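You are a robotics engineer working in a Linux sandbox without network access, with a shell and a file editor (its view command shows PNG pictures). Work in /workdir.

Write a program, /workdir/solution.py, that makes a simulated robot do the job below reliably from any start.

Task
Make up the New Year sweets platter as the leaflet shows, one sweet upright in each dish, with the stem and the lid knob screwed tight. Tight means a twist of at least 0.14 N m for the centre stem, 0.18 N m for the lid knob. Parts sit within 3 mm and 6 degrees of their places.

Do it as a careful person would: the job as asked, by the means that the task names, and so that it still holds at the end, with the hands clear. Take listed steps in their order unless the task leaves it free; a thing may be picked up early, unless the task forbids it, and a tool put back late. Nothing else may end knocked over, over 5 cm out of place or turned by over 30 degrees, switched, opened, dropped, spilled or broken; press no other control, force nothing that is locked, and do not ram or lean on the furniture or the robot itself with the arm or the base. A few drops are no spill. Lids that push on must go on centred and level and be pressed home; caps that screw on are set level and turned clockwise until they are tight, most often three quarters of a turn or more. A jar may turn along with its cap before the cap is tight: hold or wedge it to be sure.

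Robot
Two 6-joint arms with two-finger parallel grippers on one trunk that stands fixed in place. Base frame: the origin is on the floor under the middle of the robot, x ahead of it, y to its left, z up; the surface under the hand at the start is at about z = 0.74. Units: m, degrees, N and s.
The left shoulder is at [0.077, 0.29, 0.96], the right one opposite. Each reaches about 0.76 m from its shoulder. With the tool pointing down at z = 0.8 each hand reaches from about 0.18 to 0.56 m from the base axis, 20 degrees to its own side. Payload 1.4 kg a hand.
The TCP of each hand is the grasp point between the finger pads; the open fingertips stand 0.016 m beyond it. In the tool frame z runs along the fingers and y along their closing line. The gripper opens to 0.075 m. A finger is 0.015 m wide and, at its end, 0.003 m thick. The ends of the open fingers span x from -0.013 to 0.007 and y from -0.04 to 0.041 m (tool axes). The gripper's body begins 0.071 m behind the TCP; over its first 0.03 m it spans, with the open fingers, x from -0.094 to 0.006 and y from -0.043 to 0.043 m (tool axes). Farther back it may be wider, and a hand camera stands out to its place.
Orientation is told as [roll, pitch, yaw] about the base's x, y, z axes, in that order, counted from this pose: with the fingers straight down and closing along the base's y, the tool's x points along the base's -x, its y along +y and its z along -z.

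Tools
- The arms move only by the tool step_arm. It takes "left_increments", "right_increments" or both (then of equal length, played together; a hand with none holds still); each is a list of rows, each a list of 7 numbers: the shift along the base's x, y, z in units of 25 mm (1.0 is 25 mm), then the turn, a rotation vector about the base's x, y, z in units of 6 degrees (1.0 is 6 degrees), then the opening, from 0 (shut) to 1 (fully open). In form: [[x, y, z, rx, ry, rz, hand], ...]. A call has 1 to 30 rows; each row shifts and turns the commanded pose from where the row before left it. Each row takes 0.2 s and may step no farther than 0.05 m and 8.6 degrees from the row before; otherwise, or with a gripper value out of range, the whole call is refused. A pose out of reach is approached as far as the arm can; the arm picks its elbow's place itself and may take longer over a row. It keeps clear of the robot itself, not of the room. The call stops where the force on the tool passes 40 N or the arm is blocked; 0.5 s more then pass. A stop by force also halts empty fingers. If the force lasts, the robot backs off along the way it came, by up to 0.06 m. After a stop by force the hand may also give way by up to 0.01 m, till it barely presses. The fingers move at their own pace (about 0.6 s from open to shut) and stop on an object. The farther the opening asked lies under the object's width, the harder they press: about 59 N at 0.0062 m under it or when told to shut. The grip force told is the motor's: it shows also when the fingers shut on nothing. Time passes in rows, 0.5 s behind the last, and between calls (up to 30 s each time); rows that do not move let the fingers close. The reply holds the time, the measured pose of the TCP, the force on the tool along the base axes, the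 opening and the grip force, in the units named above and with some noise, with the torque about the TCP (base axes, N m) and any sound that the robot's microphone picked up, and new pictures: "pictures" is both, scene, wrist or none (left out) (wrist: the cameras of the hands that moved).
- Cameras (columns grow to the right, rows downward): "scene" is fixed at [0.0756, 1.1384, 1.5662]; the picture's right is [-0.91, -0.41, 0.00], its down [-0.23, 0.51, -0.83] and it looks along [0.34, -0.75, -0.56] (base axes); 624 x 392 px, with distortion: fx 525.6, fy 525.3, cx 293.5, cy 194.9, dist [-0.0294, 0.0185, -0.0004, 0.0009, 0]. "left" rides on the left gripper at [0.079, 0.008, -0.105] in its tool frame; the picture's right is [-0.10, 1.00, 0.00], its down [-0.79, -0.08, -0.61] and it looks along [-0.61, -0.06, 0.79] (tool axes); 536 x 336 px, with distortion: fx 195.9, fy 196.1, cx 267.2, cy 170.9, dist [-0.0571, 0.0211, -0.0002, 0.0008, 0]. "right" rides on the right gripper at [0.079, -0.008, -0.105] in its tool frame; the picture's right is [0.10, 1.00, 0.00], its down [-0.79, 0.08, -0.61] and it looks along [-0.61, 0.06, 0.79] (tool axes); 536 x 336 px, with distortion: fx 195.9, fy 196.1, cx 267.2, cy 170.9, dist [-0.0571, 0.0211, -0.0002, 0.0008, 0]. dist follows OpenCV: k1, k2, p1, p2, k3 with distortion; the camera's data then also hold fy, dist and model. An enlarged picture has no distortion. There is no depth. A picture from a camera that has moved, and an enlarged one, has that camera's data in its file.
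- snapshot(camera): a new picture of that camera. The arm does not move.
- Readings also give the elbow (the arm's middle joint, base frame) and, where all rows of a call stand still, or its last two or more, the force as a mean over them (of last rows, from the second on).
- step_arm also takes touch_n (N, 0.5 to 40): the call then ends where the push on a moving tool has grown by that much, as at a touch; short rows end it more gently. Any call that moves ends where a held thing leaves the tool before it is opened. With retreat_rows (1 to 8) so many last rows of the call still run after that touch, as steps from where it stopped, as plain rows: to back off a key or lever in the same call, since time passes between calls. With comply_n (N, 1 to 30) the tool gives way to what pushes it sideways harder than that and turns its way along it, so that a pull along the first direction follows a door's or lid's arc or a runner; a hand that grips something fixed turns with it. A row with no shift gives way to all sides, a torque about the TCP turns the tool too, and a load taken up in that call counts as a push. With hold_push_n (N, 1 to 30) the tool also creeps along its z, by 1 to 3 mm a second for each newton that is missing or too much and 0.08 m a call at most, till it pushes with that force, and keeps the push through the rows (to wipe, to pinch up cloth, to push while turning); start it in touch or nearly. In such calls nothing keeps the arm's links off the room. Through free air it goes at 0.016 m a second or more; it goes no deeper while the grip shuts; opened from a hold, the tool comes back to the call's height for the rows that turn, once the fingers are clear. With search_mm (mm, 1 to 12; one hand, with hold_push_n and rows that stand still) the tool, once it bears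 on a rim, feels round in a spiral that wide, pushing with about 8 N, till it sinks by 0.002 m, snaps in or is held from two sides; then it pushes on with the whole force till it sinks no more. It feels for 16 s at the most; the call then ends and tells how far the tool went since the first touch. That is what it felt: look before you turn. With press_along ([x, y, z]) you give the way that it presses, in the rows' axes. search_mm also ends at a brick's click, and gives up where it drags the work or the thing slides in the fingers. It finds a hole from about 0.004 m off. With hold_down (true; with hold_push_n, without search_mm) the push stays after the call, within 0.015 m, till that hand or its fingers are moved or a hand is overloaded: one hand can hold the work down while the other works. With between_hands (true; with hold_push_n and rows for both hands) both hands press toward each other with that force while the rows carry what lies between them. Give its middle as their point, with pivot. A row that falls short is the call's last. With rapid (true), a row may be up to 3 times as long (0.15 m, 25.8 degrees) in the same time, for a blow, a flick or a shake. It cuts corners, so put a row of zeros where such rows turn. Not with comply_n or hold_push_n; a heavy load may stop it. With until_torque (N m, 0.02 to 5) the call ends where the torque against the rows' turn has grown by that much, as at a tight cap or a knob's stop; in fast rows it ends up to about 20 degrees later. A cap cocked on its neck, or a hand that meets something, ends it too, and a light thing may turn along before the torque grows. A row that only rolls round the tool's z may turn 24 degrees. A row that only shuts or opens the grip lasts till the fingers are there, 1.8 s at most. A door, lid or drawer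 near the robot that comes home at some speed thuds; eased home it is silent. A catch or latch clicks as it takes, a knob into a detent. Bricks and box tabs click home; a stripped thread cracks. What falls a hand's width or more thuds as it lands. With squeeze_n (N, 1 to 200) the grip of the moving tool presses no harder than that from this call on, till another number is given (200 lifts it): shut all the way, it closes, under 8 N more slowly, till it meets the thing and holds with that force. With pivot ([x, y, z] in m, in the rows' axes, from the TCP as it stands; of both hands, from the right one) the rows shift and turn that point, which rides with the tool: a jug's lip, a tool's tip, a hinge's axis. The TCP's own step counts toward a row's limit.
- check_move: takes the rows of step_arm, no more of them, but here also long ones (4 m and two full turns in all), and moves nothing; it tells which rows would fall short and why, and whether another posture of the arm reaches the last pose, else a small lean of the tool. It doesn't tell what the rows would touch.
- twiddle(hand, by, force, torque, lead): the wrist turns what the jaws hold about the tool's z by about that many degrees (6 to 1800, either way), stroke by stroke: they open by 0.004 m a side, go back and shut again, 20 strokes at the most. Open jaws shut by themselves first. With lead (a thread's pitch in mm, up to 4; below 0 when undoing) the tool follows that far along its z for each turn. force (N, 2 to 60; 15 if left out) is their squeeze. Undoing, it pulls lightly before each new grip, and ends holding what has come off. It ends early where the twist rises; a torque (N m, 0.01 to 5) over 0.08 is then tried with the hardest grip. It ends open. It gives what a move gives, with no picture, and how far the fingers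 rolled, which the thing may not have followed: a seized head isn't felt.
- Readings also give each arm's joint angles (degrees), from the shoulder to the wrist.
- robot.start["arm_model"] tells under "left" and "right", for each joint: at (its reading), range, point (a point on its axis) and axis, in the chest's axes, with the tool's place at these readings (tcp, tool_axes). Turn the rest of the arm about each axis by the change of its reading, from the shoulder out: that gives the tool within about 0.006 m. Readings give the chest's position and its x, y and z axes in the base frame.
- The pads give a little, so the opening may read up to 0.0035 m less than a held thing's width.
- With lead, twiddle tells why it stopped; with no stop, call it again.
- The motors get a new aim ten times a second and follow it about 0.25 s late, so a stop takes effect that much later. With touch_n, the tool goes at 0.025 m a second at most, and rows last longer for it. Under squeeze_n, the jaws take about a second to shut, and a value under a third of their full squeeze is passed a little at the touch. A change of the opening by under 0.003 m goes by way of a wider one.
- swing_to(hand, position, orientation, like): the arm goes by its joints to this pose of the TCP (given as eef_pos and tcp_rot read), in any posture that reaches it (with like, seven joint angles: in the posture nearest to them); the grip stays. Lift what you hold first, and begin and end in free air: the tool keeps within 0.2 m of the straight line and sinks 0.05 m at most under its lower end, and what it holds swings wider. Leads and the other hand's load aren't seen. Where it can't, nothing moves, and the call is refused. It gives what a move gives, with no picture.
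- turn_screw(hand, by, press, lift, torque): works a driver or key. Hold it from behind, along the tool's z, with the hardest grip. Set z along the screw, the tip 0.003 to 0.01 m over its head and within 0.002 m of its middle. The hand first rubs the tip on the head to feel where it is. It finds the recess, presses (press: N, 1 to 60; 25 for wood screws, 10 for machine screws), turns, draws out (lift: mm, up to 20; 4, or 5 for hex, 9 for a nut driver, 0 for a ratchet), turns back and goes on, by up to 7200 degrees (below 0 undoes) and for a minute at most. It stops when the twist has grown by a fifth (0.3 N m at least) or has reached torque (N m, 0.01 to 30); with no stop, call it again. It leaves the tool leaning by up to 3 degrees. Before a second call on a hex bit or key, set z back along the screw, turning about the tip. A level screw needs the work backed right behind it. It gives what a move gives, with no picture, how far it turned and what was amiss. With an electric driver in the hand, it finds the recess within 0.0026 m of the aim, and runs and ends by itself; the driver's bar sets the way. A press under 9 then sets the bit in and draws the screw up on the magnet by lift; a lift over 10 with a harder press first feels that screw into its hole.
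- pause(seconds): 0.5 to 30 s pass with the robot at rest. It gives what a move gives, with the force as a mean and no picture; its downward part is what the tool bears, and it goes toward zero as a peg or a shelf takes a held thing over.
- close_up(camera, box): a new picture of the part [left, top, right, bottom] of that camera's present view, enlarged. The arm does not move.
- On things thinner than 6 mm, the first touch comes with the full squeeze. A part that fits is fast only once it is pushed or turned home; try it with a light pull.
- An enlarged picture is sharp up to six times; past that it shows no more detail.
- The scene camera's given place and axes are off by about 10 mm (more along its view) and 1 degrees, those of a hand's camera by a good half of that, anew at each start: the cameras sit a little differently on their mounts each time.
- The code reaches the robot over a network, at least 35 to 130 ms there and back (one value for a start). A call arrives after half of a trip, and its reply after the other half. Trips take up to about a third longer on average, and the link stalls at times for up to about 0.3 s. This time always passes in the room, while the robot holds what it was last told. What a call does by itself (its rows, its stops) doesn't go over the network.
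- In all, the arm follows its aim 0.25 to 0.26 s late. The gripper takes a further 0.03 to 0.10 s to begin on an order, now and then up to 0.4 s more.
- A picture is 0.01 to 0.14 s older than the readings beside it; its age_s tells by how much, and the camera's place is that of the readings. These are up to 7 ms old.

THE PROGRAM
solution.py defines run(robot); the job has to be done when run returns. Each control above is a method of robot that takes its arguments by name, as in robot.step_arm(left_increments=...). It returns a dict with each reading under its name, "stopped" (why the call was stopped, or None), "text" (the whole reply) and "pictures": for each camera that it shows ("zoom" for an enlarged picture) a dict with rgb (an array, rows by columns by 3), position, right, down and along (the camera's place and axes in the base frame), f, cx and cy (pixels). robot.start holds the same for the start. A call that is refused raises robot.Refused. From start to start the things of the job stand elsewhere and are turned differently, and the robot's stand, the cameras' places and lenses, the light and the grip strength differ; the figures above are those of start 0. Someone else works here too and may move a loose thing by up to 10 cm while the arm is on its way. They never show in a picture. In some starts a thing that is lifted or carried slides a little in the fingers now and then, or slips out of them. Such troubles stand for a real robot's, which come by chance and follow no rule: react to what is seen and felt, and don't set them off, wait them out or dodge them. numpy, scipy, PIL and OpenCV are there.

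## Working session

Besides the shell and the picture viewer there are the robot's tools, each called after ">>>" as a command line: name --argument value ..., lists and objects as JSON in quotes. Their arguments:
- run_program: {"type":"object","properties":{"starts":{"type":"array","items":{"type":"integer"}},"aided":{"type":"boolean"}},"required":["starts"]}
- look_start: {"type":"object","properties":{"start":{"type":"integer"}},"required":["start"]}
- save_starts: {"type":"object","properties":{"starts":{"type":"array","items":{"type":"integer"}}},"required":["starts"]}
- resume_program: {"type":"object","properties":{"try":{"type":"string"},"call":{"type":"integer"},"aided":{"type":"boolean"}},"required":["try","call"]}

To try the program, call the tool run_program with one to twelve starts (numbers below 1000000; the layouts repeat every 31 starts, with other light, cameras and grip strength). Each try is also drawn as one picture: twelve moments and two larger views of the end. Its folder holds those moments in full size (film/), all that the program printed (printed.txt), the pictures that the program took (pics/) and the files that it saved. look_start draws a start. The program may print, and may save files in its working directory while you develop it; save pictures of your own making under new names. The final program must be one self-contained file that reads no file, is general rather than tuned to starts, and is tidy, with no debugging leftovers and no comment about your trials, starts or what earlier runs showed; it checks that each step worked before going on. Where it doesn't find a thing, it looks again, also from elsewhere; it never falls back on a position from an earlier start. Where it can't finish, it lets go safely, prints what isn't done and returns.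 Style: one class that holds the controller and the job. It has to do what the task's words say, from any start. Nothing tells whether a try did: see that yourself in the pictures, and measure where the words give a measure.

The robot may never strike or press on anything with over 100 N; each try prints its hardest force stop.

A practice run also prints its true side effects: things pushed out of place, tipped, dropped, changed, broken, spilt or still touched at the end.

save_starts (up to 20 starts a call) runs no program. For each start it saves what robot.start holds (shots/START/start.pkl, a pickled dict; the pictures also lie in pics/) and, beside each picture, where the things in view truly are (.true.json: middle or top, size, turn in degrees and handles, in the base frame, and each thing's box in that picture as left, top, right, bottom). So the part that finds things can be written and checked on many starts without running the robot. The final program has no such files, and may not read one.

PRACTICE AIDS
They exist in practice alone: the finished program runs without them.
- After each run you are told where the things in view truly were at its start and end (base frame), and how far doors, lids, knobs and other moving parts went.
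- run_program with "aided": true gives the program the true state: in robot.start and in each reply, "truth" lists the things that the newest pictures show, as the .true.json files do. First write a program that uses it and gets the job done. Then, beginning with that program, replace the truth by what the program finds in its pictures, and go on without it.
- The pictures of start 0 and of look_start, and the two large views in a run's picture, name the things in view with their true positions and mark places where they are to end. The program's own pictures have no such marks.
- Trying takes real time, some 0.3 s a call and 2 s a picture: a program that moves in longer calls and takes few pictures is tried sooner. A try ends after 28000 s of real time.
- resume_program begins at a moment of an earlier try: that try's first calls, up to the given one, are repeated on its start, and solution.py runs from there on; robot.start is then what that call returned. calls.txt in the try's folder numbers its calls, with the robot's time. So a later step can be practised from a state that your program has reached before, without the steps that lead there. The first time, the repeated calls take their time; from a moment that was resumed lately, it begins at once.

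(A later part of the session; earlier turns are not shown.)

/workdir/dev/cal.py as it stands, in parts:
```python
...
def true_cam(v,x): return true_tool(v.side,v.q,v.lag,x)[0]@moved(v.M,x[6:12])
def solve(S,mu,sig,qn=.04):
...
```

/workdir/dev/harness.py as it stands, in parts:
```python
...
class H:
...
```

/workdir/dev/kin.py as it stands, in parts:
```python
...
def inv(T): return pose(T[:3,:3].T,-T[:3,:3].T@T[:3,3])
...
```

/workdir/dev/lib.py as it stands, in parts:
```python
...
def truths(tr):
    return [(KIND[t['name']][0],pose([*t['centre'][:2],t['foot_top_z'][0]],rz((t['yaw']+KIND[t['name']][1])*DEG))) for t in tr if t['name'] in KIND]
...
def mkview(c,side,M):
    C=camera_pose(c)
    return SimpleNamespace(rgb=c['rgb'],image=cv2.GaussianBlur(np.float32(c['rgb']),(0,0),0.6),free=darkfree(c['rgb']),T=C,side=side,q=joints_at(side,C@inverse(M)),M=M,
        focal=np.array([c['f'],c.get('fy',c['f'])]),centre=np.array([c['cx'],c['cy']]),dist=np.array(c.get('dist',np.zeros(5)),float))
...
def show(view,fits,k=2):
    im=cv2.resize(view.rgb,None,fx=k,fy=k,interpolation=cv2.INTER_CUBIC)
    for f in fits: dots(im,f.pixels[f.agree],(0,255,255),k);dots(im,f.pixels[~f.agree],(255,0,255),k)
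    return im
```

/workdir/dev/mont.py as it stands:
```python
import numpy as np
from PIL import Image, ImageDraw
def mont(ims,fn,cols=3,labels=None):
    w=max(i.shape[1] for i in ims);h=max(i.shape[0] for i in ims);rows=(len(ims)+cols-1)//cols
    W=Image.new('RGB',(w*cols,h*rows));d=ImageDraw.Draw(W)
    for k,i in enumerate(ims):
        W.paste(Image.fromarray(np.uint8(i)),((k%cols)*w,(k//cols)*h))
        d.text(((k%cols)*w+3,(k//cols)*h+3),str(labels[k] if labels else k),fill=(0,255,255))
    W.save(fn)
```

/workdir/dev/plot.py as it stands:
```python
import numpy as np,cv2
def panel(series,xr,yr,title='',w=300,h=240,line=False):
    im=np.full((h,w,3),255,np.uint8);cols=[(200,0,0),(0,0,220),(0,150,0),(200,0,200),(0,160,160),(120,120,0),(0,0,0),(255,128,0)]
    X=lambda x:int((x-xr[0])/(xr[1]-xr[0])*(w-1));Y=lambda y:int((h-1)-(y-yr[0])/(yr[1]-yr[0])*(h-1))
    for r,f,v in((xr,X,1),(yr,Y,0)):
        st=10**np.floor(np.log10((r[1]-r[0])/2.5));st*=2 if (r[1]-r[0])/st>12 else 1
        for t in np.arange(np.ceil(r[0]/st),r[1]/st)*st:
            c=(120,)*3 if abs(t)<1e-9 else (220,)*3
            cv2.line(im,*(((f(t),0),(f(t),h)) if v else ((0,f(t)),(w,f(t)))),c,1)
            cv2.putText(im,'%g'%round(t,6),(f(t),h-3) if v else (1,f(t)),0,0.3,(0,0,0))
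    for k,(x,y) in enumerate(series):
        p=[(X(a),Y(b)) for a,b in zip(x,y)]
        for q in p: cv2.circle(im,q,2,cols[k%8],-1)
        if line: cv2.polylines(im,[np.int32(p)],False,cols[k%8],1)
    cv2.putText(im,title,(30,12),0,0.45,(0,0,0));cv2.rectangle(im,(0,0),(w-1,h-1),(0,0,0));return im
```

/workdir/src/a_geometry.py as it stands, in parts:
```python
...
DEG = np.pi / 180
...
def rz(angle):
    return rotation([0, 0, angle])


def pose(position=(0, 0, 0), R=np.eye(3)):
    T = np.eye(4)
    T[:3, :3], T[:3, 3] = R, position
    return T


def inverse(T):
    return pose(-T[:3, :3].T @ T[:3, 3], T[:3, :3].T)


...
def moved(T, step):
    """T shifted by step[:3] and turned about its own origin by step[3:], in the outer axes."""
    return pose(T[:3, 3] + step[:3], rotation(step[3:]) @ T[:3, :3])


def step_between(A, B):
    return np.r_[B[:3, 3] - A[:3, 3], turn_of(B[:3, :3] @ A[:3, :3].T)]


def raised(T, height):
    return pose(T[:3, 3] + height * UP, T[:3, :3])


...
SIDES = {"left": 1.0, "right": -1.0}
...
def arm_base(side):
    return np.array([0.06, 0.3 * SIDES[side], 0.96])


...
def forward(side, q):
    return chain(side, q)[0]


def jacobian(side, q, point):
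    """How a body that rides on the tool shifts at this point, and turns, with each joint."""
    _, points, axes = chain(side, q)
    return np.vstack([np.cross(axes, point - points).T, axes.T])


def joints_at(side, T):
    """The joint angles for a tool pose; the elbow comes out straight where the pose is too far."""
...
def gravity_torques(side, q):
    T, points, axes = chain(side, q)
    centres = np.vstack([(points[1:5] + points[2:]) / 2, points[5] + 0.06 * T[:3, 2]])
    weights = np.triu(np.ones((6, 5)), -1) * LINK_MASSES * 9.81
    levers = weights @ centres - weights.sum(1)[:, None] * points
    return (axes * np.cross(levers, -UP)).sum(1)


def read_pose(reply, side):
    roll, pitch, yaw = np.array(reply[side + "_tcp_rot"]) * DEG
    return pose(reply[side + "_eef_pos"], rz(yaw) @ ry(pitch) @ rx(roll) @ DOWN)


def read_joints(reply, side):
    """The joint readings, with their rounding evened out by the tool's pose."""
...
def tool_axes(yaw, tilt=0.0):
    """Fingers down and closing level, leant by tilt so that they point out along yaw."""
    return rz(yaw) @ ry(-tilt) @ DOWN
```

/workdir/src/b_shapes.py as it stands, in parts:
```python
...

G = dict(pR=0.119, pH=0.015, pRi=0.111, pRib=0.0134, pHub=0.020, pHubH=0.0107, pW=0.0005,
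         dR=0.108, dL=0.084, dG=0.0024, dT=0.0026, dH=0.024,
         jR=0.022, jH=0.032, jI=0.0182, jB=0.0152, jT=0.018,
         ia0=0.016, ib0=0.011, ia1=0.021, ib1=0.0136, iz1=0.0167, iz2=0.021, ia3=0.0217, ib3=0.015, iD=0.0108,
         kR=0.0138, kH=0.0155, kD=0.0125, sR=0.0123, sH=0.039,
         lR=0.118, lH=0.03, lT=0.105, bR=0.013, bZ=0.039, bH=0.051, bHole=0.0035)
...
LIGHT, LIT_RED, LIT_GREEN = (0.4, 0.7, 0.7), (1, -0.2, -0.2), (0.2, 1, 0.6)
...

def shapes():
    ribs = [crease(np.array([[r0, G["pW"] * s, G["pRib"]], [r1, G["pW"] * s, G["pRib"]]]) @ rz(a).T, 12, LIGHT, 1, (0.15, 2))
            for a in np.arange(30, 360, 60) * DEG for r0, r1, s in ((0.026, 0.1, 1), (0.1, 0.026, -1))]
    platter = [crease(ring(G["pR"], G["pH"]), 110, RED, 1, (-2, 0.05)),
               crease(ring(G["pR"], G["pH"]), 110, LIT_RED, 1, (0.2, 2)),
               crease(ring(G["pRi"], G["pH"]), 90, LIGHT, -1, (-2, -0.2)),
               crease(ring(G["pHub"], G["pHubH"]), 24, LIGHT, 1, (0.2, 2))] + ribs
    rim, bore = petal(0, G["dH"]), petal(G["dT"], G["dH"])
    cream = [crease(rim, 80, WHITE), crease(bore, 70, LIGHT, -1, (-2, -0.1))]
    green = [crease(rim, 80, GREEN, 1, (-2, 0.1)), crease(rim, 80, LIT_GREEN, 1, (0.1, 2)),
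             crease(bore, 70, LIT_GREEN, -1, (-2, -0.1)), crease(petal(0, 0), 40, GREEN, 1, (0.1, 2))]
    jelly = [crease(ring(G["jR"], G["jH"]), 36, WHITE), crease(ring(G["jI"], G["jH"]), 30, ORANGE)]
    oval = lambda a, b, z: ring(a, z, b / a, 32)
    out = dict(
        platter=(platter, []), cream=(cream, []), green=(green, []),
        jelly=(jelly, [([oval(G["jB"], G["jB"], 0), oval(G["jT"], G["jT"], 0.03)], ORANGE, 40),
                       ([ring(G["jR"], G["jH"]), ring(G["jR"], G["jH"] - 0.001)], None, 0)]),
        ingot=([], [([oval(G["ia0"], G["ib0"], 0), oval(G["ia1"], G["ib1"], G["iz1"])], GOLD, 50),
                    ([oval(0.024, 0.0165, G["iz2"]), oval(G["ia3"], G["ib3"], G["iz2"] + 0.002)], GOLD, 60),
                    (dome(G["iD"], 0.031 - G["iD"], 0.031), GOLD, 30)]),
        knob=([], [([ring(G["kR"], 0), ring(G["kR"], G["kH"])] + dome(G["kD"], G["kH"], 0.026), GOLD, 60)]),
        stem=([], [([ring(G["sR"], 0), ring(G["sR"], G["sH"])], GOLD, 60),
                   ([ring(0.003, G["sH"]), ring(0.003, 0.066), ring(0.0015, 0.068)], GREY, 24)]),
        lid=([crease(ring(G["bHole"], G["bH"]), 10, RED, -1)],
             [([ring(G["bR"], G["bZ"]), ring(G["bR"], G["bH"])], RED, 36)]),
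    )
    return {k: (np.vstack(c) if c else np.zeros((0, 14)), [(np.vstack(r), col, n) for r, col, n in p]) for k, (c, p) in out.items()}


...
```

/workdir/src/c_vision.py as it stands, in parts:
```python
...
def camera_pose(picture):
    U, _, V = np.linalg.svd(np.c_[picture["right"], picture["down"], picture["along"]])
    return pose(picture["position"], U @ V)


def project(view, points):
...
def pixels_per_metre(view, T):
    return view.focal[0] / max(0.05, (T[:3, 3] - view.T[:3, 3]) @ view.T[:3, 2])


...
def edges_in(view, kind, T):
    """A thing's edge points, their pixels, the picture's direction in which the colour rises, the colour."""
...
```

```bash
cd /workdir && cat > dev/shapefit.py <<'EOF'
import lib
from lib import *
from scipy.spatial import cKDTree
def reshape(): lib.SHAPES=lib.shapes()
def fit_shape(kind,views,keys,sig=.002,rounds=4,slack=.003):
    """views: list of (view,T0,spread)"""
    g0={k:G[k] for k in keys};Ts=[v[1] for v in views]
    for it in range(rounds):
        A=np.eye(len(keys))/sig**2;b=np.array([g0[k]-G[k] for k in keys])/sig**2;F=[]
        for i,(v,T0,sp) in enumerate(views):
            f=fit(v,kind,T0 if it==0 else Ts[i],sp,slack=slack if it==0 else .0015);Ts[i]=f.T;F.append(f)
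        def resid(v,T,f):
            _,px,n,_=edges_in(v,kind,T);j=cKDTree(np.c_[px,n*8]).query(np.c_[f.pixels,f.normals*8])[1]
            return ((px[j]-f.found)*n[j]).sum(1)
        R0=[resid(v,T,f) for (v,_,_),T,f in zip(views,Ts,F)];Gs=[[] for _ in views]
        for k in keys:
            G[k]+=2e-5;reshape()
            for i,((v,_,_),T,f) in enumerate(zip(views,Ts,F)): Gs[i].append((resid(v,T,f)-R0[i])/2e-5)
            G[k]-=2e-5
        reshape()
        for i,((v,T0,sp),T,f) in enumerate(zip(views,Ts,F)):
            J=np.stack([(resid(v,moved(T,1e-5*e),f)-R0[i])/1e-5 for e in np.eye(6)],1);Gm=np.array(Gs[i]).T
            d=pixels_per_metre(v,T);ok=(abs(Gm).max(1)<4*d)&(abs(J[:,:3]).max(1)<4*d);sc=max(.7,.0005*d)
            w=ok*(np.abs(R0[i])<5*sc)*(f.weights>1e-3*f.weights.max())/(1+(R0[i]/sc)**2)/sc**2;Jf=np.c_[J,Gm];H=Jf.T@(Jf*w[:,None]);g=-Jf.T@(w*R0[i])
            P=np.diag(1/np.square(sp));H[:6,:6]+=P;g[:6]-=P@step_between(T0,T);K=H[6:,:6]@np.linalg.inv(H[:6,:6])
            A+=H[6:,6:]-K@H[:6,6:];b+=g[6:]-K@g[:6]
        for k,x in zip(keys,np.linalg.solve(A,b)): G[k]+=x
        reshape()
    print(kind,{k:round(float(G[k])*1e3,2) for k in keys})
    return F
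EOF
cat > tmp/u7.py <<'EOF'
import sys;sys.path.insert(0,'dev')
from shapefit import *
from cal import true_cam
X=pickle.load(open('tmp/X.pkl','rb'))
def zooms(run,st):
    L=pickle.load(open(f'runs/{run}_start{st}/log.pkl','rb'));TR=max((truths(e['r'].get('truth',[])) for e in L),key=len);out=[]
    for i,e in enumerate(L):
        if 'zoom' in e['r'].get('pictures',{}):
            side=e['cam'];M=inverse(read_pose(L[0]['r'],side))@camera_pose(L[0]['r']['pictures'][side]);v=mkview(e['r']['pictures']['zoom'],side,M)
            v.lag=joints_at(side,e['cmd'][side])-v.q;v.T=true_cam(v,X[st,side]);v.tag=e['tag'];v.i=i;out.append(v)
    return out,TR
if __name__=='__main__':
  Z,TR=zooms('005',3);ims=[]
  KEYS=dict(platter=['pR','pH','pRi','pRib','pHub','pHubH','pW'],cream=['dR','dL','dG','dT'],green=['dR','dL','dG','dT'],jelly=['jR','jI','jB','jT'],ingot=['ia0','ib0','ia1','ib1','iz1','iz2','ia3','ib3','iD'],knob=['kR','kH','kD'],stem=['sR','sH'],lid=['lR','lH','lT','bR','bZ','bHole'])
  for kind,keys in KEYS.items():
    views=[]
    for v in Z:
        if v.tag==kind+'_z':
            P=min((P for k,P in TR if k==kind),key=lambda P:np.linalg.norm(project(v,P[:3,3]+.015*UP)-[268,166]));views.append((v,P,[.0008]*3+[.002]*2+[.01]))
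    if kind=='platter':
        for st in(0,3):
            Z2,T2=zooms('004',st);views+=[(v,T2[0][1],[.0008]*3+[.002]*2+[.01]) for v in Z2[::4]]
    F=fit_shape(kind,views,keys,slack=.004)
    for f,(v,P,_) in list(zip(F,views))[:6]: print('    ',round(f.match,2),round(f.shown,2),(step_between(P,f.T)*np.r_[[1e3]*3,[57.3]*3]).round(1))
    ims+=[show(v,[f],1)[:,60:460] for f,(v,_,_) in list(zip(F,views))[-3 if kind=='lid' else -2:]][:3 if kind=='lid' else 1 if kind=='stem' else 2]
  mont(ims,'tmp/a.png',4)
EOF
python3 tmp/u7.py
```

```text
platter {'pR': 118.84, 'pH': 15.75, 'pRi': 110.83, 'pRib': 14.25, 'pHub': 20.14, 'pHubH': 11.51, 'pW': -0.4}
     0.91 0.25 [1.9 0.5 0.2 0.  0.  0.4]
     0.97 0.32 [ 1.7  0.3 -0.   0.1 -0.   0.3]
     0.99 0.52 [ 0.9  0.1 -0.1  0.  -0.  -0.4]
     0.96 0.82 [ 1.1  0.2  0.8  0.2 -0.1 -0.3]
     0.99 0.84 [-2.1 -1.7 -1.4 -0.   0.2 -0.7]
     0.96 0.6 [-0.2  0.2 -0.5  0.2  0.1 -0.3]
cream {'dR': 107.26, 'dL': 83.61, 'dG': 2.08, 'dT': 2.68}
     0.98 1.0 [ 0.9  1.1  0.2 -0.   0.2  0.2]
     1.0 1.0 [ 1.   0.7  0.9 -0.1  0.  -0.1]
     0.99 1.0 [ 0.9 -0.2 -0.2  0.2 -0.1  0.2]
     1.0 0.98 [0.5 1.3 1.  0.  0.3 0.2]
green {'dR': 107.44, 'dL': 83.83, 'dG': 2.09, 'dT': 2.6}
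     1.0 1.0 [-0.4  1.1  0.2 -0.   0.2 -0.3]
     0.91 1.0 [ 0.5  1.5  0.7 -0.3 -0.  -0.2]
     0.99 0.98 [-0.4 -1.  -0.4  0.5 -0.5 -0.1]
     0.99 0.91 [-0.5  1.4  0.5  0.1  0.2 -0.2]
jelly {'jR': 22.05, 'jI': 18.23, 'jB': 14.58, 'jT': 19.53}
     0.98 1.0 [ 0.4  0.8 -0.4 -0.   0.  -0. ]
     0.82 0.98 [ 1.2  0.4  0.8  0.  -0.1 -0.1]
ingot {'ia0': 16.83, 'ib0': 11.1, 'ia1': 21.02, 'ib1': 13.88, 'iz1': 16.66, 'iz2': 20.19, 'ia3': 21.33, 'ib3': 14.9, 'iD': 10.8}
     1.0 1.0 [-0.3  1.5 -0.3  0.  -0.1 -0.2]
     0.97 1.0 [ 0.7  1.4 -0.3 -0.   0.   0.1]
knob {'kR': 13.74, 'kH': 16.01, 'kD': 12.65}
     0.55 1.0 [-1.3  2.4 -0.7 -0.  -0.  -0.1]
     0.71 0.4 [ 1.3  0.4  0.1 -0.   0.   0. ]
stem {'sR': 12.62, 'sH': 37.81}
     0.7 1.0 [-1.   3.2 -1.2  0.4 -0.1 -0.1]
     0.74 0.93 [-1.3  2.3  0.1 -0.3 -0.1  0.1]
lid {'lR': 118.28, 'lH': 32.05, 'lT': 103.94, 'bR': 13.24, 'bZ': 39.57, 'bHole': 3.38}
     0.39 0.34 [-0.9  1.5  0.5 -0.1 -0.  -0. ]
     0.3 0.34 [ 0.  -1.   0.8  0.  -0.  -0. ]
     0.76 0.88 [ 0.7  0.1  0.7 -0.   0.4 -0.2]
```

View /workdir/tmp/a.png

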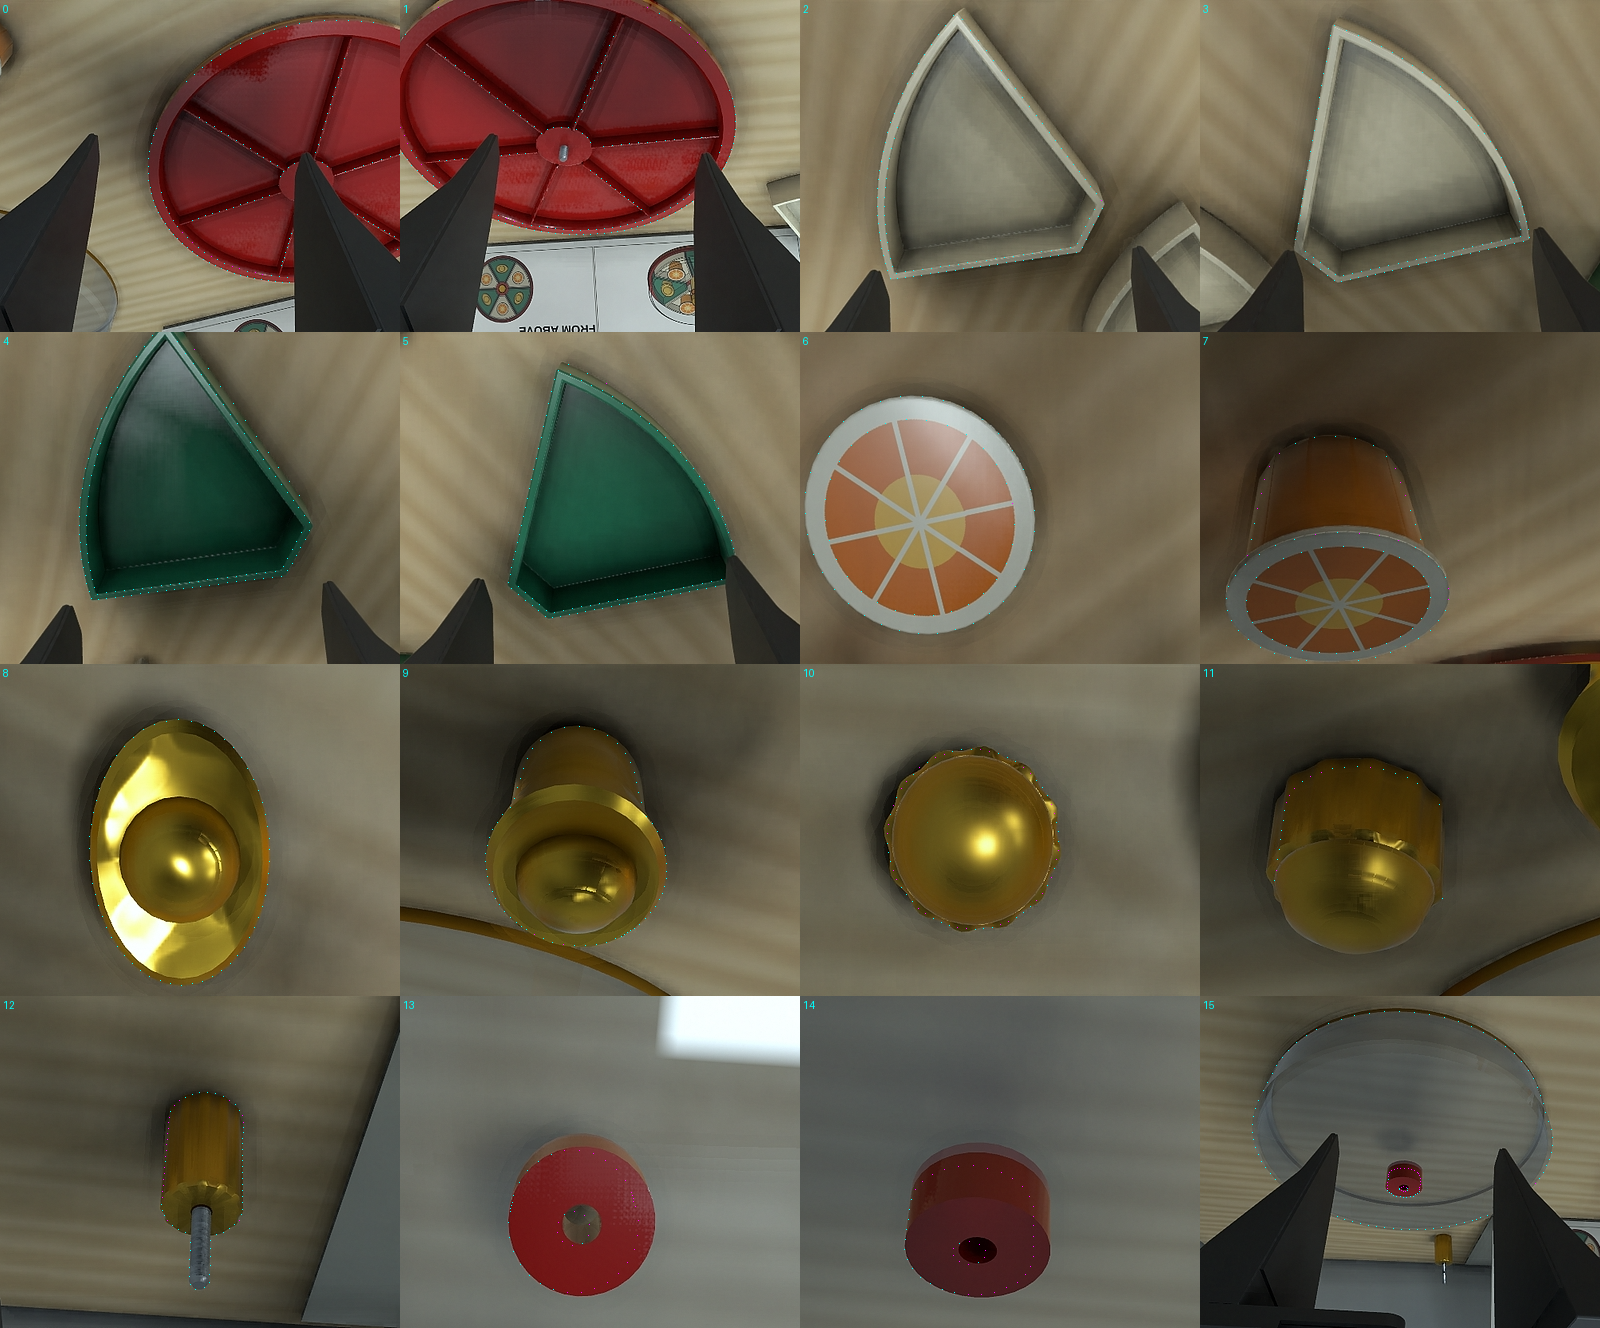

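```bash
cd /workdir && python3 - <<'EOF'
import re
s=open('src/b_shapes.py').read()
a=s.index('G = dict(');b=s.index('# Mixes')
s=s[:a]+'''G = dict(pR=0.1189, pH=0.0157, pRi=0.1108, pRib=0.0142, pHub=0.0201, pHubH=0.0115, pW=-0.0004,
         dR=0.1074, dL=0.0838, dG=0.0021, dT=0.0026, dH=0.024,
         jR=0.022, jH=0.032, jI=0.0182, jB=0.0146, jT=0.0195,
         ia0=0.0168, ib0=0.0111, ia1=0.021, ib1=0.0139, iz1=0.0167, iz2=0.0202, ia3=0.0213, ib3=0.0149, iD=0.0108,
         kR=0.0138, kH=0.016, kD=0.0126, sR=0.0124, sH=0.038,
         lR=0.118, lH=0.032, lT=0.104, bR=0.016, bZ=0.0396, bH=0.051, bHole=0.0042,
         fz=0.016, fx0=0.004, fx1=-0.006, ft0=0.0017, fz2=-0.008, ft2=0.007, fx2=-0.03, fx3=-0.053, ft3=0.018, fy=0.0, fy3=0.0)

'''+s[b:]
s=s.replace('''    return {k: (np.vstack(c)''','''    out["fingers"] = ([], [([f], tuple(-np.array(LIGHT)), 50) for f in finger_lumps(G.get("w", 0.075))])
    return {k: (np.vstack(c)''')
s=s.replace('''def shapes():''','''def finger_lumps(width):
    cuts = [(G["fz"], G["fx0"], G["fx1"], G["ft0"], G["fy"]), (G["fz2"], 0.006, G["fx2"], G["ft2"], G["fy"]), (-0.032, 0.006, G["fx3"], G["ft3"], G["fy3"])]
    cuts = [np.array([[x, width / 2 + y, z] for x in (x0, x1) for y in (y0, t)]) for z, x0, x1, t, y0 in cuts]
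    return [np.vstack(cuts[k:k + 2]) * [1, s, 1] for k in (0, 1) for s in (1, -1)]


def shapes():''')
open('src/b_shapes.py','w').write(s)
EOF
cat > tmp/u8.py <<'EOF'
import sys;sys.path.insert(0,'dev');sys.path.insert(0,'tmp')
from u7 import *
import shapefit
Z,TR=zooms('005',3)
views=[(v,[P for k,P in TR if k=='lid'][0],[.0008]*3+[.002]*2+[.01]) for v in Z if v.tag=='lid_z']
F=fit_shape('lid',views,['lR','lH','lT','bR','bZ','bHole']);print([round(f.match,2) for f in F])
ims=[show(v,[f],1) for f,(v,_,_) in zip(F,views)][1:]
views=[]
for st in (0,3,8,12,17):
    Z,_=zooms('009',st)
    for v in [v for v in Z if v.tag=='fingz'][:2]:
        v.T=moved(v.M,X[st,v.side][6:12]);v.free[2:-2,2:-2]=1;v.free[230:]=0;views.append((v,np.eye(4),[.0004,.001,.0006,.003,.003,.008]))
F=fit_shape('fingers',views,['fz','fx0','fx1','ft0','fz2','ft2','fx2','fx3','ft3','fy','fy3'],rounds=8,slack=.004)
for f in F: print(round(f.match,2),(step_between(np.eye(4),f.T)*np.r_[[1e3]*3,[57.3]*3]).round(1))
ims+=[show(v,[f],1) for f,(v,_,_) in zip(F,views)][:4]
mont(ims,'tmp/a.png',3)
EOF
python3 tmp/u8.py
```

```text
lid {'lR': 117.84, 'lH': 33.68, 'lT': 109.06, 'bR': 14.89, 'bZ': 37.8, 'bHole': 3.89}
[np.float64(0.85), np.float64(0.96), np.float64(0.9)]
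fingers {'fz': 15.96, 'fx0': 5.19, 'fx1': -6.86, 'ft0': 2.87, 'fz2': -7.02, 'ft2': 6.24, 'fx2': -25.52, 'fx3': -52.35, 'ft3': 19.93, 'fy': 0.28, 'fy3': 3.09}
0.8 [ 0.1 -0.1  0.5  0.4  0.  -0.2]
0.88 [ 0.5  1.4  0.5  0.1 -0.   0. ]
0.88 [-1.   0.3  0.   0.1  0.2 -0.2]
0.88 [ 0.1  0.1  1.  -0.3 -0.2  0.3]
0.82 [-0.4 -0.6 -0.3  0.1  0.2 -0.4]
0.8 [ 0.2  0.7  0.4 -0.4  0.  -0.4]
0.84 [ 0.  -0.1  0.6  0.2  0.3 -0.1]
0.82 [ 0.8  0.2  0.7 -0.3  0.2 -0.5]
0.81 [-0.   0.8 -0.1  0.5 -0.1  0.1]
0.82 [ 0.2  1.3 -0.8 -0.   0.1 -0.7]
```

View /workdir/tmp/a.png

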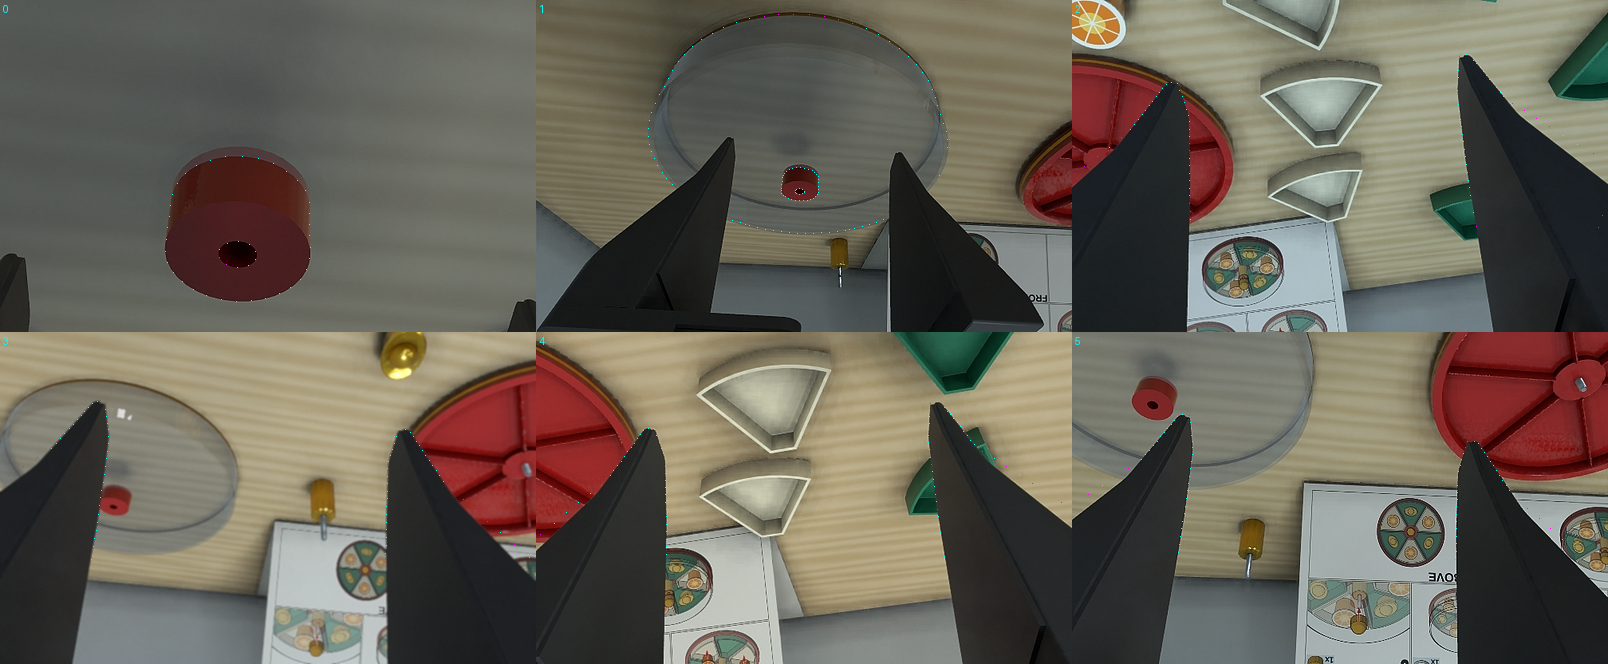

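```bash
cd /workdir && python3 - <<'EOF'
s=open('src/b_shapes.py').read()
a=s.index('         lR=0.118');b=s.index('# Mixes')
s=s[:a]+'''         lR=0.1179, lH=0.0337, lT=0.109, bR=0.015, bZ=0.038, bH=0.051, bHole=0.0039,
         fz=0.016, fx0=0.0052, fx1=-0.0069, ft0=0.0029, fz2=-0.007, ft2=0.0062, fx2=-0.0255, fx3=-0.0524, ft3=0.02, fy=0.0003, fy3=0.003)

'''+s[b:]
open('src/b_shapes.py','w').write(s)
EOF
cat > tmp/u9.py <<'EOF'
import sys;sys.path.insert(0,'dev')
from lib import *
from plot import panel
D={}
for st in (0,3,8,12,17):
    L=pickle.load(open(f'runs/009_start{st}/log.pkl','rb'))
    for side in SIDES:
        R=[];pq=read_joints(L[0]['r'],side)
        for e in L:
            if e['tag']=='view' and side in e['r']['pictures']:
                q=read_joints(e['r'],side);R.append((joints_at(side,e['cmd'][side])-q,q-pq,gravity_torques(side,q)));pq=q
        D[st,side]=R=np.array(R);lag=R[:,0]*np.sign(R[:,1])/DEG;ok=abs(R[:,1])>3*DEG
        print(st,side[0],np.array([np.median(lag[ok[:,j],j]) for j in range(6)]).round(2),'sd',np.array([np.std(lag[ok[:,j],j]) for j in range(6)]).round(2),'bias',np.array([(np.median(R[ok[:,j]&(R[:,1,j]>0),0,j])+np.median(R[ok[:,j]&(R[:,1,j]<0),0,j]))/2/DEG for j in range(6)]).round(2))
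ims=[]
for j,xr in ((1,(0,16)),(2,(0,9)),(3,(-2,3)),(4,(-1.2,1.2))):
    for grp in (list(D)[:5],list(D)[5:]):
        ims.append(panel([(abs(D[k][:,2,j]) if j<3 else D[k][:,2,j],D[k][:,0,j]/DEG) for k in grp],xr,(-3,3),'j%d'%(j+1),w=380,h=300))
mont(ims,'tmp/a.png',4)
EOF
python3 tmp/u9.py
```

```text
0 l [0.26 1.06 0.86 0.76 0.62 0.57] sd [0.15 0.27 0.27 0.24 0.21 0.16] bias [-0.04  0.05 -0.12 -0.14 -0.08  0.08]
0 r [0.44 0.94 0.98 0.63 0.69 0.68] sd [0.17 0.3  0.21 0.27 0.19 0.22] bias [ 0.04 -0.12 -0.02 -0.13  0.    0.11]
3 l [0.33 0.91 1.08 0.87 0.78 0.7 ] sd [0.15 0.29 0.55 0.39 0.15 0.16] bias [-0.    0.03 -0.47  0.32 -0.05 -0.02]
3 r [0.37 1.02 0.92 0.79 0.81 0.7 ] sd [0.17 0.26 0.35 0.19 0.15 0.14] bias [-0.04  0.01 -0.2   0.12  0.01  0.05]
8 l [0.33 1.05 0.91 0.72 0.73 0.61] sd [0.13 0.39 0.52 0.28 0.2  0.17] bias [ 0.    0.01 -0.22  0.07  0.09  0.07]
8 r [0.33 1.1  0.9  0.86 0.7  0.66] sd [0.19 0.31 0.31 0.26 0.17 0.2 ] bias [-0.05 -0.02 -0.13 -0.04  0.04 -0.01]
12 l [0.35 1.04 1.09 0.74 0.72 0.71] sd [0.13 0.22 0.33 0.19 0.16 0.12] bias [ 0.01 -0.05 -0.24  0.09 -0.07  0.07]
12 r [0.28 0.96 0.93 0.71 0.7  0.7 ] sd [0.15 0.22 0.3  0.2  0.15 0.16] bias [ 0.05 -0.01 -0.21 -0.04  0.01  0.1 ]
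17 l [0.22 1.21 0.92 0.94 0.85 0.63] sd [0.2  0.31 0.4  0.38 0.24 0.2 ] bias [ 0.05  0.02 -0.18 -0.2   0.05  0.09]
17 r [0.34 1.06 0.89 0.76 0.64 0.74] sd [0.25 0.57 0.73 0.58 0.19 0.23] bias [ 0.16 -0.16  0.06 -0.17  0.04  0.11]
```

View /workdir/tmp/a.png

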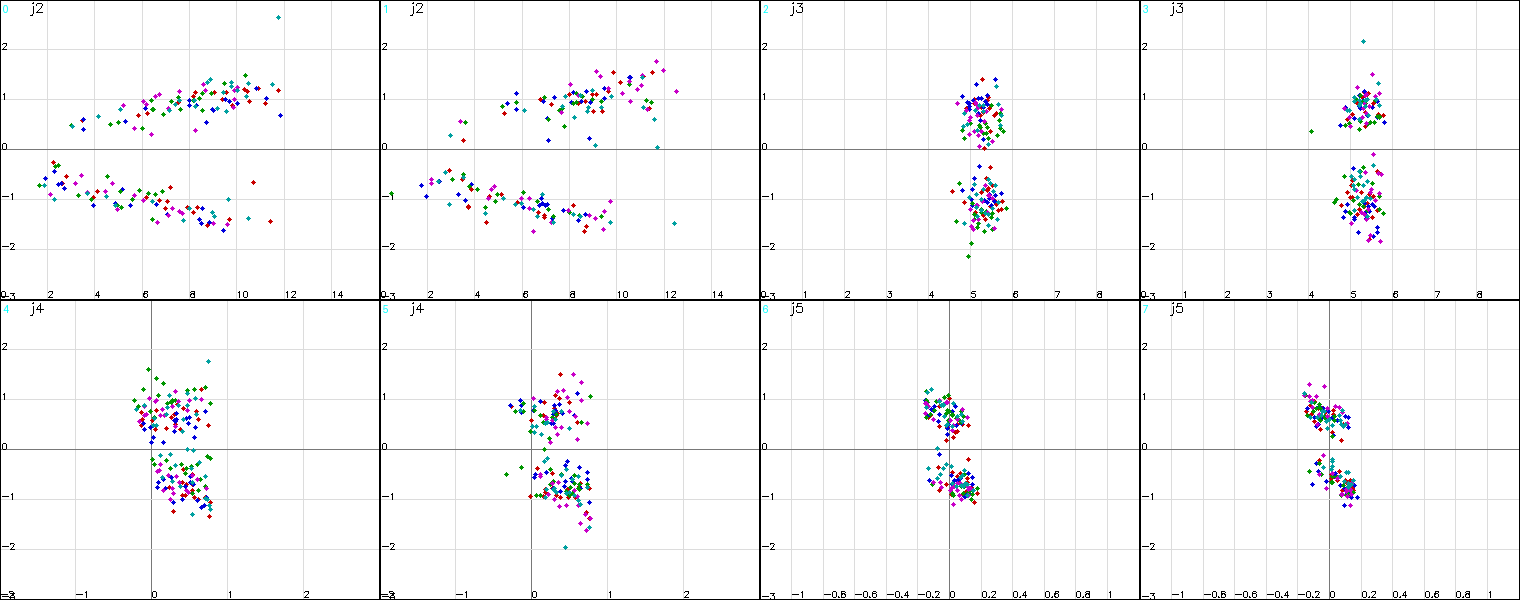

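```bash
cd /workdir && cat >> src/a_geometry.py <<'EOF'
# The readings come from the motors. The tool lies off them by the gears' give and play, which are
# the robot's own, and by errors that are measured anew each time: the joints' zeros (0:6), the
# camera's seat (6:12) and the arm's seat (12:17).
GIVE = np.array([0, 0.048, 0, 0.62, 1.68, 0]) * DEG
PLAY = np.array([0.18, 0.089, 0.034, 0.058, 0.086, 0.1]) * DEG


def arm_seat(side, errors):
    base = pose(arm_base(side))
    return moved(base, np.r_[errors[12:17], 0]) @ inverse(base)


def true_tool(side, bent, errors):
    """The tool's true pose for joint readings that give and play have been added to."""
    return arm_seat(side, errors) @ forward(side, bent + errors[:6])


def readings_for(side, T, errors):
    """The joint readings at which the tool truly has this pose."""
    q = joints_at(side, inverse(arm_seat(side, errors)) @ T) - errors[:6]
    return q - GIVE * gravity_torques(side, q)


def friction_lag(side, q):
    """How far a joint's aim must lead it to make it move."""
    return np.array([0.36, 0.3 + 0.105 * abs(gravity_torques(side, q)[1]), 0.95, 0.8, 0.72, 0.68]) * DEG


EOF
cat > dev/motion0.py <<'EOF'
import pickle
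class Job:
    def __init__(self, robot):
        self.robot, self.arms, self.log = robot, {}, []
        for side in SIDES:
            T = read_pose(robot.start, side)
            self.arms[side] = SimpleNamespace(side=side, aim=T, q=read_joints(robot.start, side), play=np.zeros(6), opening=1.0,
                                              errors=np.zeros(17), mount=inverse(T) @ camera_pose(robot.start["pictures"][side]))
        self.take(robot.start)

    def take(self, reply, tag=''):
        if "left_eef_pos" in reply:
            self.last = reply
            for arm in self.arms.values():
                q = read_joints(reply, arm.side)
                arm.play = np.clip(arm.play - (q - arm.q), -PLAY, PLAY)
                arm.q = q
        self.log.append(dict(tag=tag, r=reply, arms={s: dict(vars(a)) for s, a in self.arms.items()}))
        return reply

    def tool(self, arm):
        return true_tool(arm.side, arm.q + arm.play + GIVE * gravity_torques(arm.side, arm.q), arm.errors)

    def send(self, arm, aims, tag='', **options):
        rows, poses, T = [], [], arm.aim
        for q in aims:
            step = step_between(T, forward(arm.side, q))
            parts = int(max(np.linalg.norm(step[:3]) / 0.049, np.linalg.norm(step[3:]) / (8.5 * DEG))) + 1
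            for _ in range(parts):
                T = moved(T, step / parts)
                rows.append([*map(float, step[:3] / parts / 0.025), *map(float, step[3:] / parts / (6 * DEG)), float(arm.opening)])
                poses.append(T)
        for k in range(0, len(rows), 30):
            reply = self.robot.step_arm(**{arm.side + "_increments": rows[k:k + 30]}, **options)
            arm.aim = read_pose(reply, arm.side) if reply["stopped"] else poses[k:k + 30][-1]
            self.take(reply, tag)
            if reply["stopped"]:
                break
        return reply

    def follow(self, arm, path, rest=True, **options):
        aims, before = [], arm.q
        for q in path:
            lead = friction_lag(arm.side, q) * np.clip((q - before) * len(path) / (0.25 * DEG), -1, 1)
            aims.append(q + lead)
            before = q
        return self.send(arm, aims + ([aims[-1]] * 2 + [path[-1]] if rest else []), **options)

    def glide(self, arm, T, pace=0.02, **options):
        start = self.tool(arm)
        step = step_between(start, T)
        n = int(max(np.linalg.norm(step[:3]) / pace, np.linalg.norm(step[3:]) / (6 * DEG))) + 1
        return self.follow(arm, [readings_for(arm.side, moved(start, step * k / n), arm.errors) for k in range(1, n + 1)], **options)

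    def settle(self, arm, T, within=0.0005, tries=8):
        hist=[]
        for _ in range(tries):
            now = self.tool(arm)
            weight = 1 / np.r_[within, within, 1.5 * within, [25 * within] * 3]
            miss = step_between(now, T) * weight
            hist.append((step_between(now, T)[:3]*1e3).round(1).tolist())
            if np.abs(miss).max() < 1:
                break
            A = np.vstack([jacobian(arm.side, arm.q, forward(arm.side, arm.q)[:3, 3]) * weight[:, None], np.diag(1 / (np.array([0.25, 0.2, 0.25, 1, 1, 1]) * DEG))])
            change = np.linalg.lstsq(A, np.r_[miss, np.zeros(6)], rcond=None)[0]
            if np.abs(change).max() > 1.0 * DEG:
                self.glide(arm, T, tag='settle')
            else:
                kick = np.sign(change) * 1.35 * friction_lag(arm.side, arm.q) * (np.abs(change) > 0.04 * DEG) + 2.5 * change
                self.send(arm, [arm.q + kick, arm.q + change], tag='kick')
                self.log[-1]['change']=change; self.log[-1]['kick']=kick
        return hist

    def grip(self, arm, width, squeeze=None):
        arm.opening = min(1.0, width / 0.075)
        return self.send(arm, [arm.q] * 3, tag='grip', **({"squeeze_n": squeeze} if squeeze else {}))

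    def say(self, arm, tag, extra=''):
        r=self.last;T=self.tool(arm);s=arm.side
        print(tag,'t',r['time'],'p',(T[:3,3]*1e3).round(1),'F',r[s+'_ft_force'],'M',r[s+'_ft_torque'],'w',r[s+'_grip_width'],r[s+'_grip_force'],r['stopped'] or '',extra)
        for l in r['text'].split('\n'):
            if not l.startswith(('left','right','time','chest','picture','Picture')) and l.strip(): print('   >',l[:300])

    def truth(self, arm, name, near=None, cam=None):
        r=self.take(self.robot.snapshot(camera=cam or arm.side),'snap')
        c=[t for t in r['truth'] if t['name']==name]
        if near is not None: c.sort(key=lambda t:np.hypot(t['centre'][0]-near[0],t['centre'][1]-near[1]))
        if c: print('   truth',name,c[0]['centre'],c[0]['yaw'],c[0]['tilt'],c[0]['foot_top_z'],{k:v for k,v in c[0].items() if k not in('name','centre','size','yaw','tilt','foot_top_z')})
        return c[0] if c else None

def run(robot):
    job=Job(robot)
    try: main(job,robot)
    finally: pickle.dump(job.log,open('log.pkl','wb'))
EOF
cat > dev/mkexp.py <<'EOF'
import sys,pickle,numpy as np
X=pickle.load(open('/workdir/tmp/X.pkl','rb'))
px={0:0.552,3:0.447,8:0.555,12:0.485,17:0.539}
cal={px[k[0]]:{s:[round(float(v),5) for v in X[k[0],s][:17]] for s in('left','right')} for k in X}
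src=open('/workdir/src/a_geometry.py').read()+open('/workdir/dev/motion0.py').read()+'\nCAL=%r\n'%cal+open(sys.argv[1]).read()
open('/workdir/solution.py','w').write(src)
EOF
cat > dev/exp6.py <<'EOF'
def at(x,y,h,yaw,tilt=0): return pose([x,y,0.74+h],tool_axes(yaw*DEG,tilt*DEG))
def main(j,robot):
    tr={}
    for t in robot.start['truth']: tr.setdefault(t['name'],[]).append(t)
    px,py,_=tr['round platter'][0]['centre']
    for s in SIDES: j.arms[s].errors=np.array(CAL[px][s])
    L,R=j.arms['left'],j.arms['right']
    def pick(a,T,w,sq=25,up=0.06):
        a.opening=w/0.075
        j.glide(a,raised(T,0.07),0.035);j.glide(a,raised(T,0.03));h=j.settle(a,raised(T,0.03),0.001);j.glide(a,T,0.008);j.say(a,'down',(len(h),(step_between(T,j.tool(a))[:3]*1e3).round(1)))
        j.grip(a,0,sq);j.grip(a,0);j.say(a,'shut')
        if up: j.glide(a,raised(T,up),0.012)
    def put(a,T,w,up=0.06):
        j.glide(a,raised(T,0.06),0.03);j.glide(a,raised(T,0.012));j.glide(a,raised(T,-0.001),0.004);j.say(a,'put',(step_between(T,j.tool(a))[:3]*1e3).round(1))
        j.grip(a,w);j.glide(a,raised(T,up),0.012)
    def screw(a,name,n,torque,by=240):
        for k in range(n):
            r=j.take(robot.twiddle(hand=a.side,by=by,force=25,torque=torque,lead=1.0),'twiddle');a.aim=read_pose(r,a.side);j.say(a,'twiddle')
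            j.truth(a,name);j.truth(a,'round platter')
            if r['stopped']: break
    if px==0.552:
        j.glide(R,at(0.3,-0.35,0.22,0),0.035)
        T=at(px-0.115,py,0.007+0.016,-90);pick(L,T,0.024,30,0)
        T[0,3]-=0.075;j.glide(L,T,0.008);j.say(L,'dragged');j.grip(L,0.024);j.glide(L,raised(T,0.12),0.012);j.truth(L,'round platter')
        px,py=j.truth(L,'round platter')['centre'][:2]
        # cream dish at (0.397,0.224) yaw -10: pinch the curved wall
        d=pose([0.397,0.224,0.74],rz(80*DEG));g=pose([0.0406,0,0.008+0.016],tool_axes(-90*DEG,0))
        pick(L,d@g,0.022,30,0.04);j.truth(L,'cream petal dish',(0.397,0.224))
        seat=pose([px,py,0.744],rz(120*DEG))@pose([0.0655,0,0]);T=seat@g
        j.glide(L,raised(T,0.04));j.glide(L,raised(T,0.014));print(j.settle(L,raised(T,0.014)));j.truth(L,'cream petal dish',seat[:2,3]);print('   seat',seat[:3,3].round(4))
        j.glide(L,raised(T,-0.002),0.004);j.say(L,'put',(step_between(T,j.tool(L))[:3]*1e3).round(1));j.grip(L,0.016);j.glide(L,raised(T,0.06),0.012);j.truth(L,'cream petal dish',seat[:2,3])
        return
    j.glide(L,at(0.25,0.35,0.22,20),0.035)
    if px==0.447:
        pick(R,at(0.679,-0.304,0.028,0,36),0.06);j.truth(R,'centre stem')
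        put(R,at(0.36,-0.2,0.028,10,36),0.06);sx,sy=j.truth(R,'centre stem')['centre'][:2];lid=(0.465,-0.365);knob=(0.304,-0.416);yaw=35
    else:
        g=pose([px,py,0.74],rz(242*DEG))@pose([0.115,0,0.023],tool_axes(90*DEG,0));pick(R,g,0.024,30,0)
        g[:2,3]+=[-0.015,-0.06];j.glide(R,g,0.008);j.grip(R,0.024);j.glide(R,raised(g,0.1),0.012);px,py=j.truth(R,'round platter')['centre'][:2]
        sx,sy=0.45,-0.213;lid=(0.544,-0.369);knob=(0.352,-0.391);yaw=80
    off=0 if lid[0]<0.5 else 0.002
    pick(R,at(sx,sy,0.031,yaw),0.05);j.truth(R,'centre stem')
    T=at(px+off,py,0.031+0.024+0.003,yaw);j.glide(R,raised(T,0.03));j.glide(R,T,0.008);print(j.settle(R,T));j.truth(R,'centre stem')
    for k in range(5):
        j.glide(R,raised(T,-0.004*(k+1)),0.002);j.say(R,'lower')
    j.truth(R,'centre stem');j.truth(R,'round platter')
    screw(R,'centre stem',4,0.25)
    j.grip(R,0.06);j.glide(R,raised(j.tool(R),0.08),0.012);j.truth(R,'centre stem')
    if off: return
    pick(R,at(*lid,0.041+0.016,yaw-35),0.05,40,0.09);j.truth(R,'platter lid')
    T=at(px,py,0.041+0.016+0.047,yaw+40);j.glide(R,raised(T,0.03));j.glide(R,T,0.008);print(j.settle(R,T));j.truth(R,'platter lid')
    for k in range(5):
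        j.glide(R,raised(T,-0.007*(k+1)),0.002);j.say(R,'lower')
    j.grip(R,0.05);j.glide(R,raised(j.tool(R),0.08),0.012);j.truth(R,'platter lid')
    pick(R,at(*knob,0.004+0.016,-10),0.045,25,0.11);j.truth(R,'lid knob')
    T=at(px,py,0.02+0.083,yaw+30);j.glide(R,raised(T,0.03));j.glide(R,T,0.008);print(j.settle(R,T));j.truth(R,'lid knob')
    for k in range(5):
        j.glide(R,raised(T,-0.004*(k+1)),0.002);j.say(R,'lower')
    j.truth(R,'lid knob')
    screw(R,'lid knob',4,0.3)
    j.grip(R,0.06);j.glide(R,raised(j.tool(R),0.08),0.012);j.truth(R,'lid knob')
EOF
python3 dev/mkexp.py dev/exp6.py && python3 -c "import solution"
```

```text
(no output)
```

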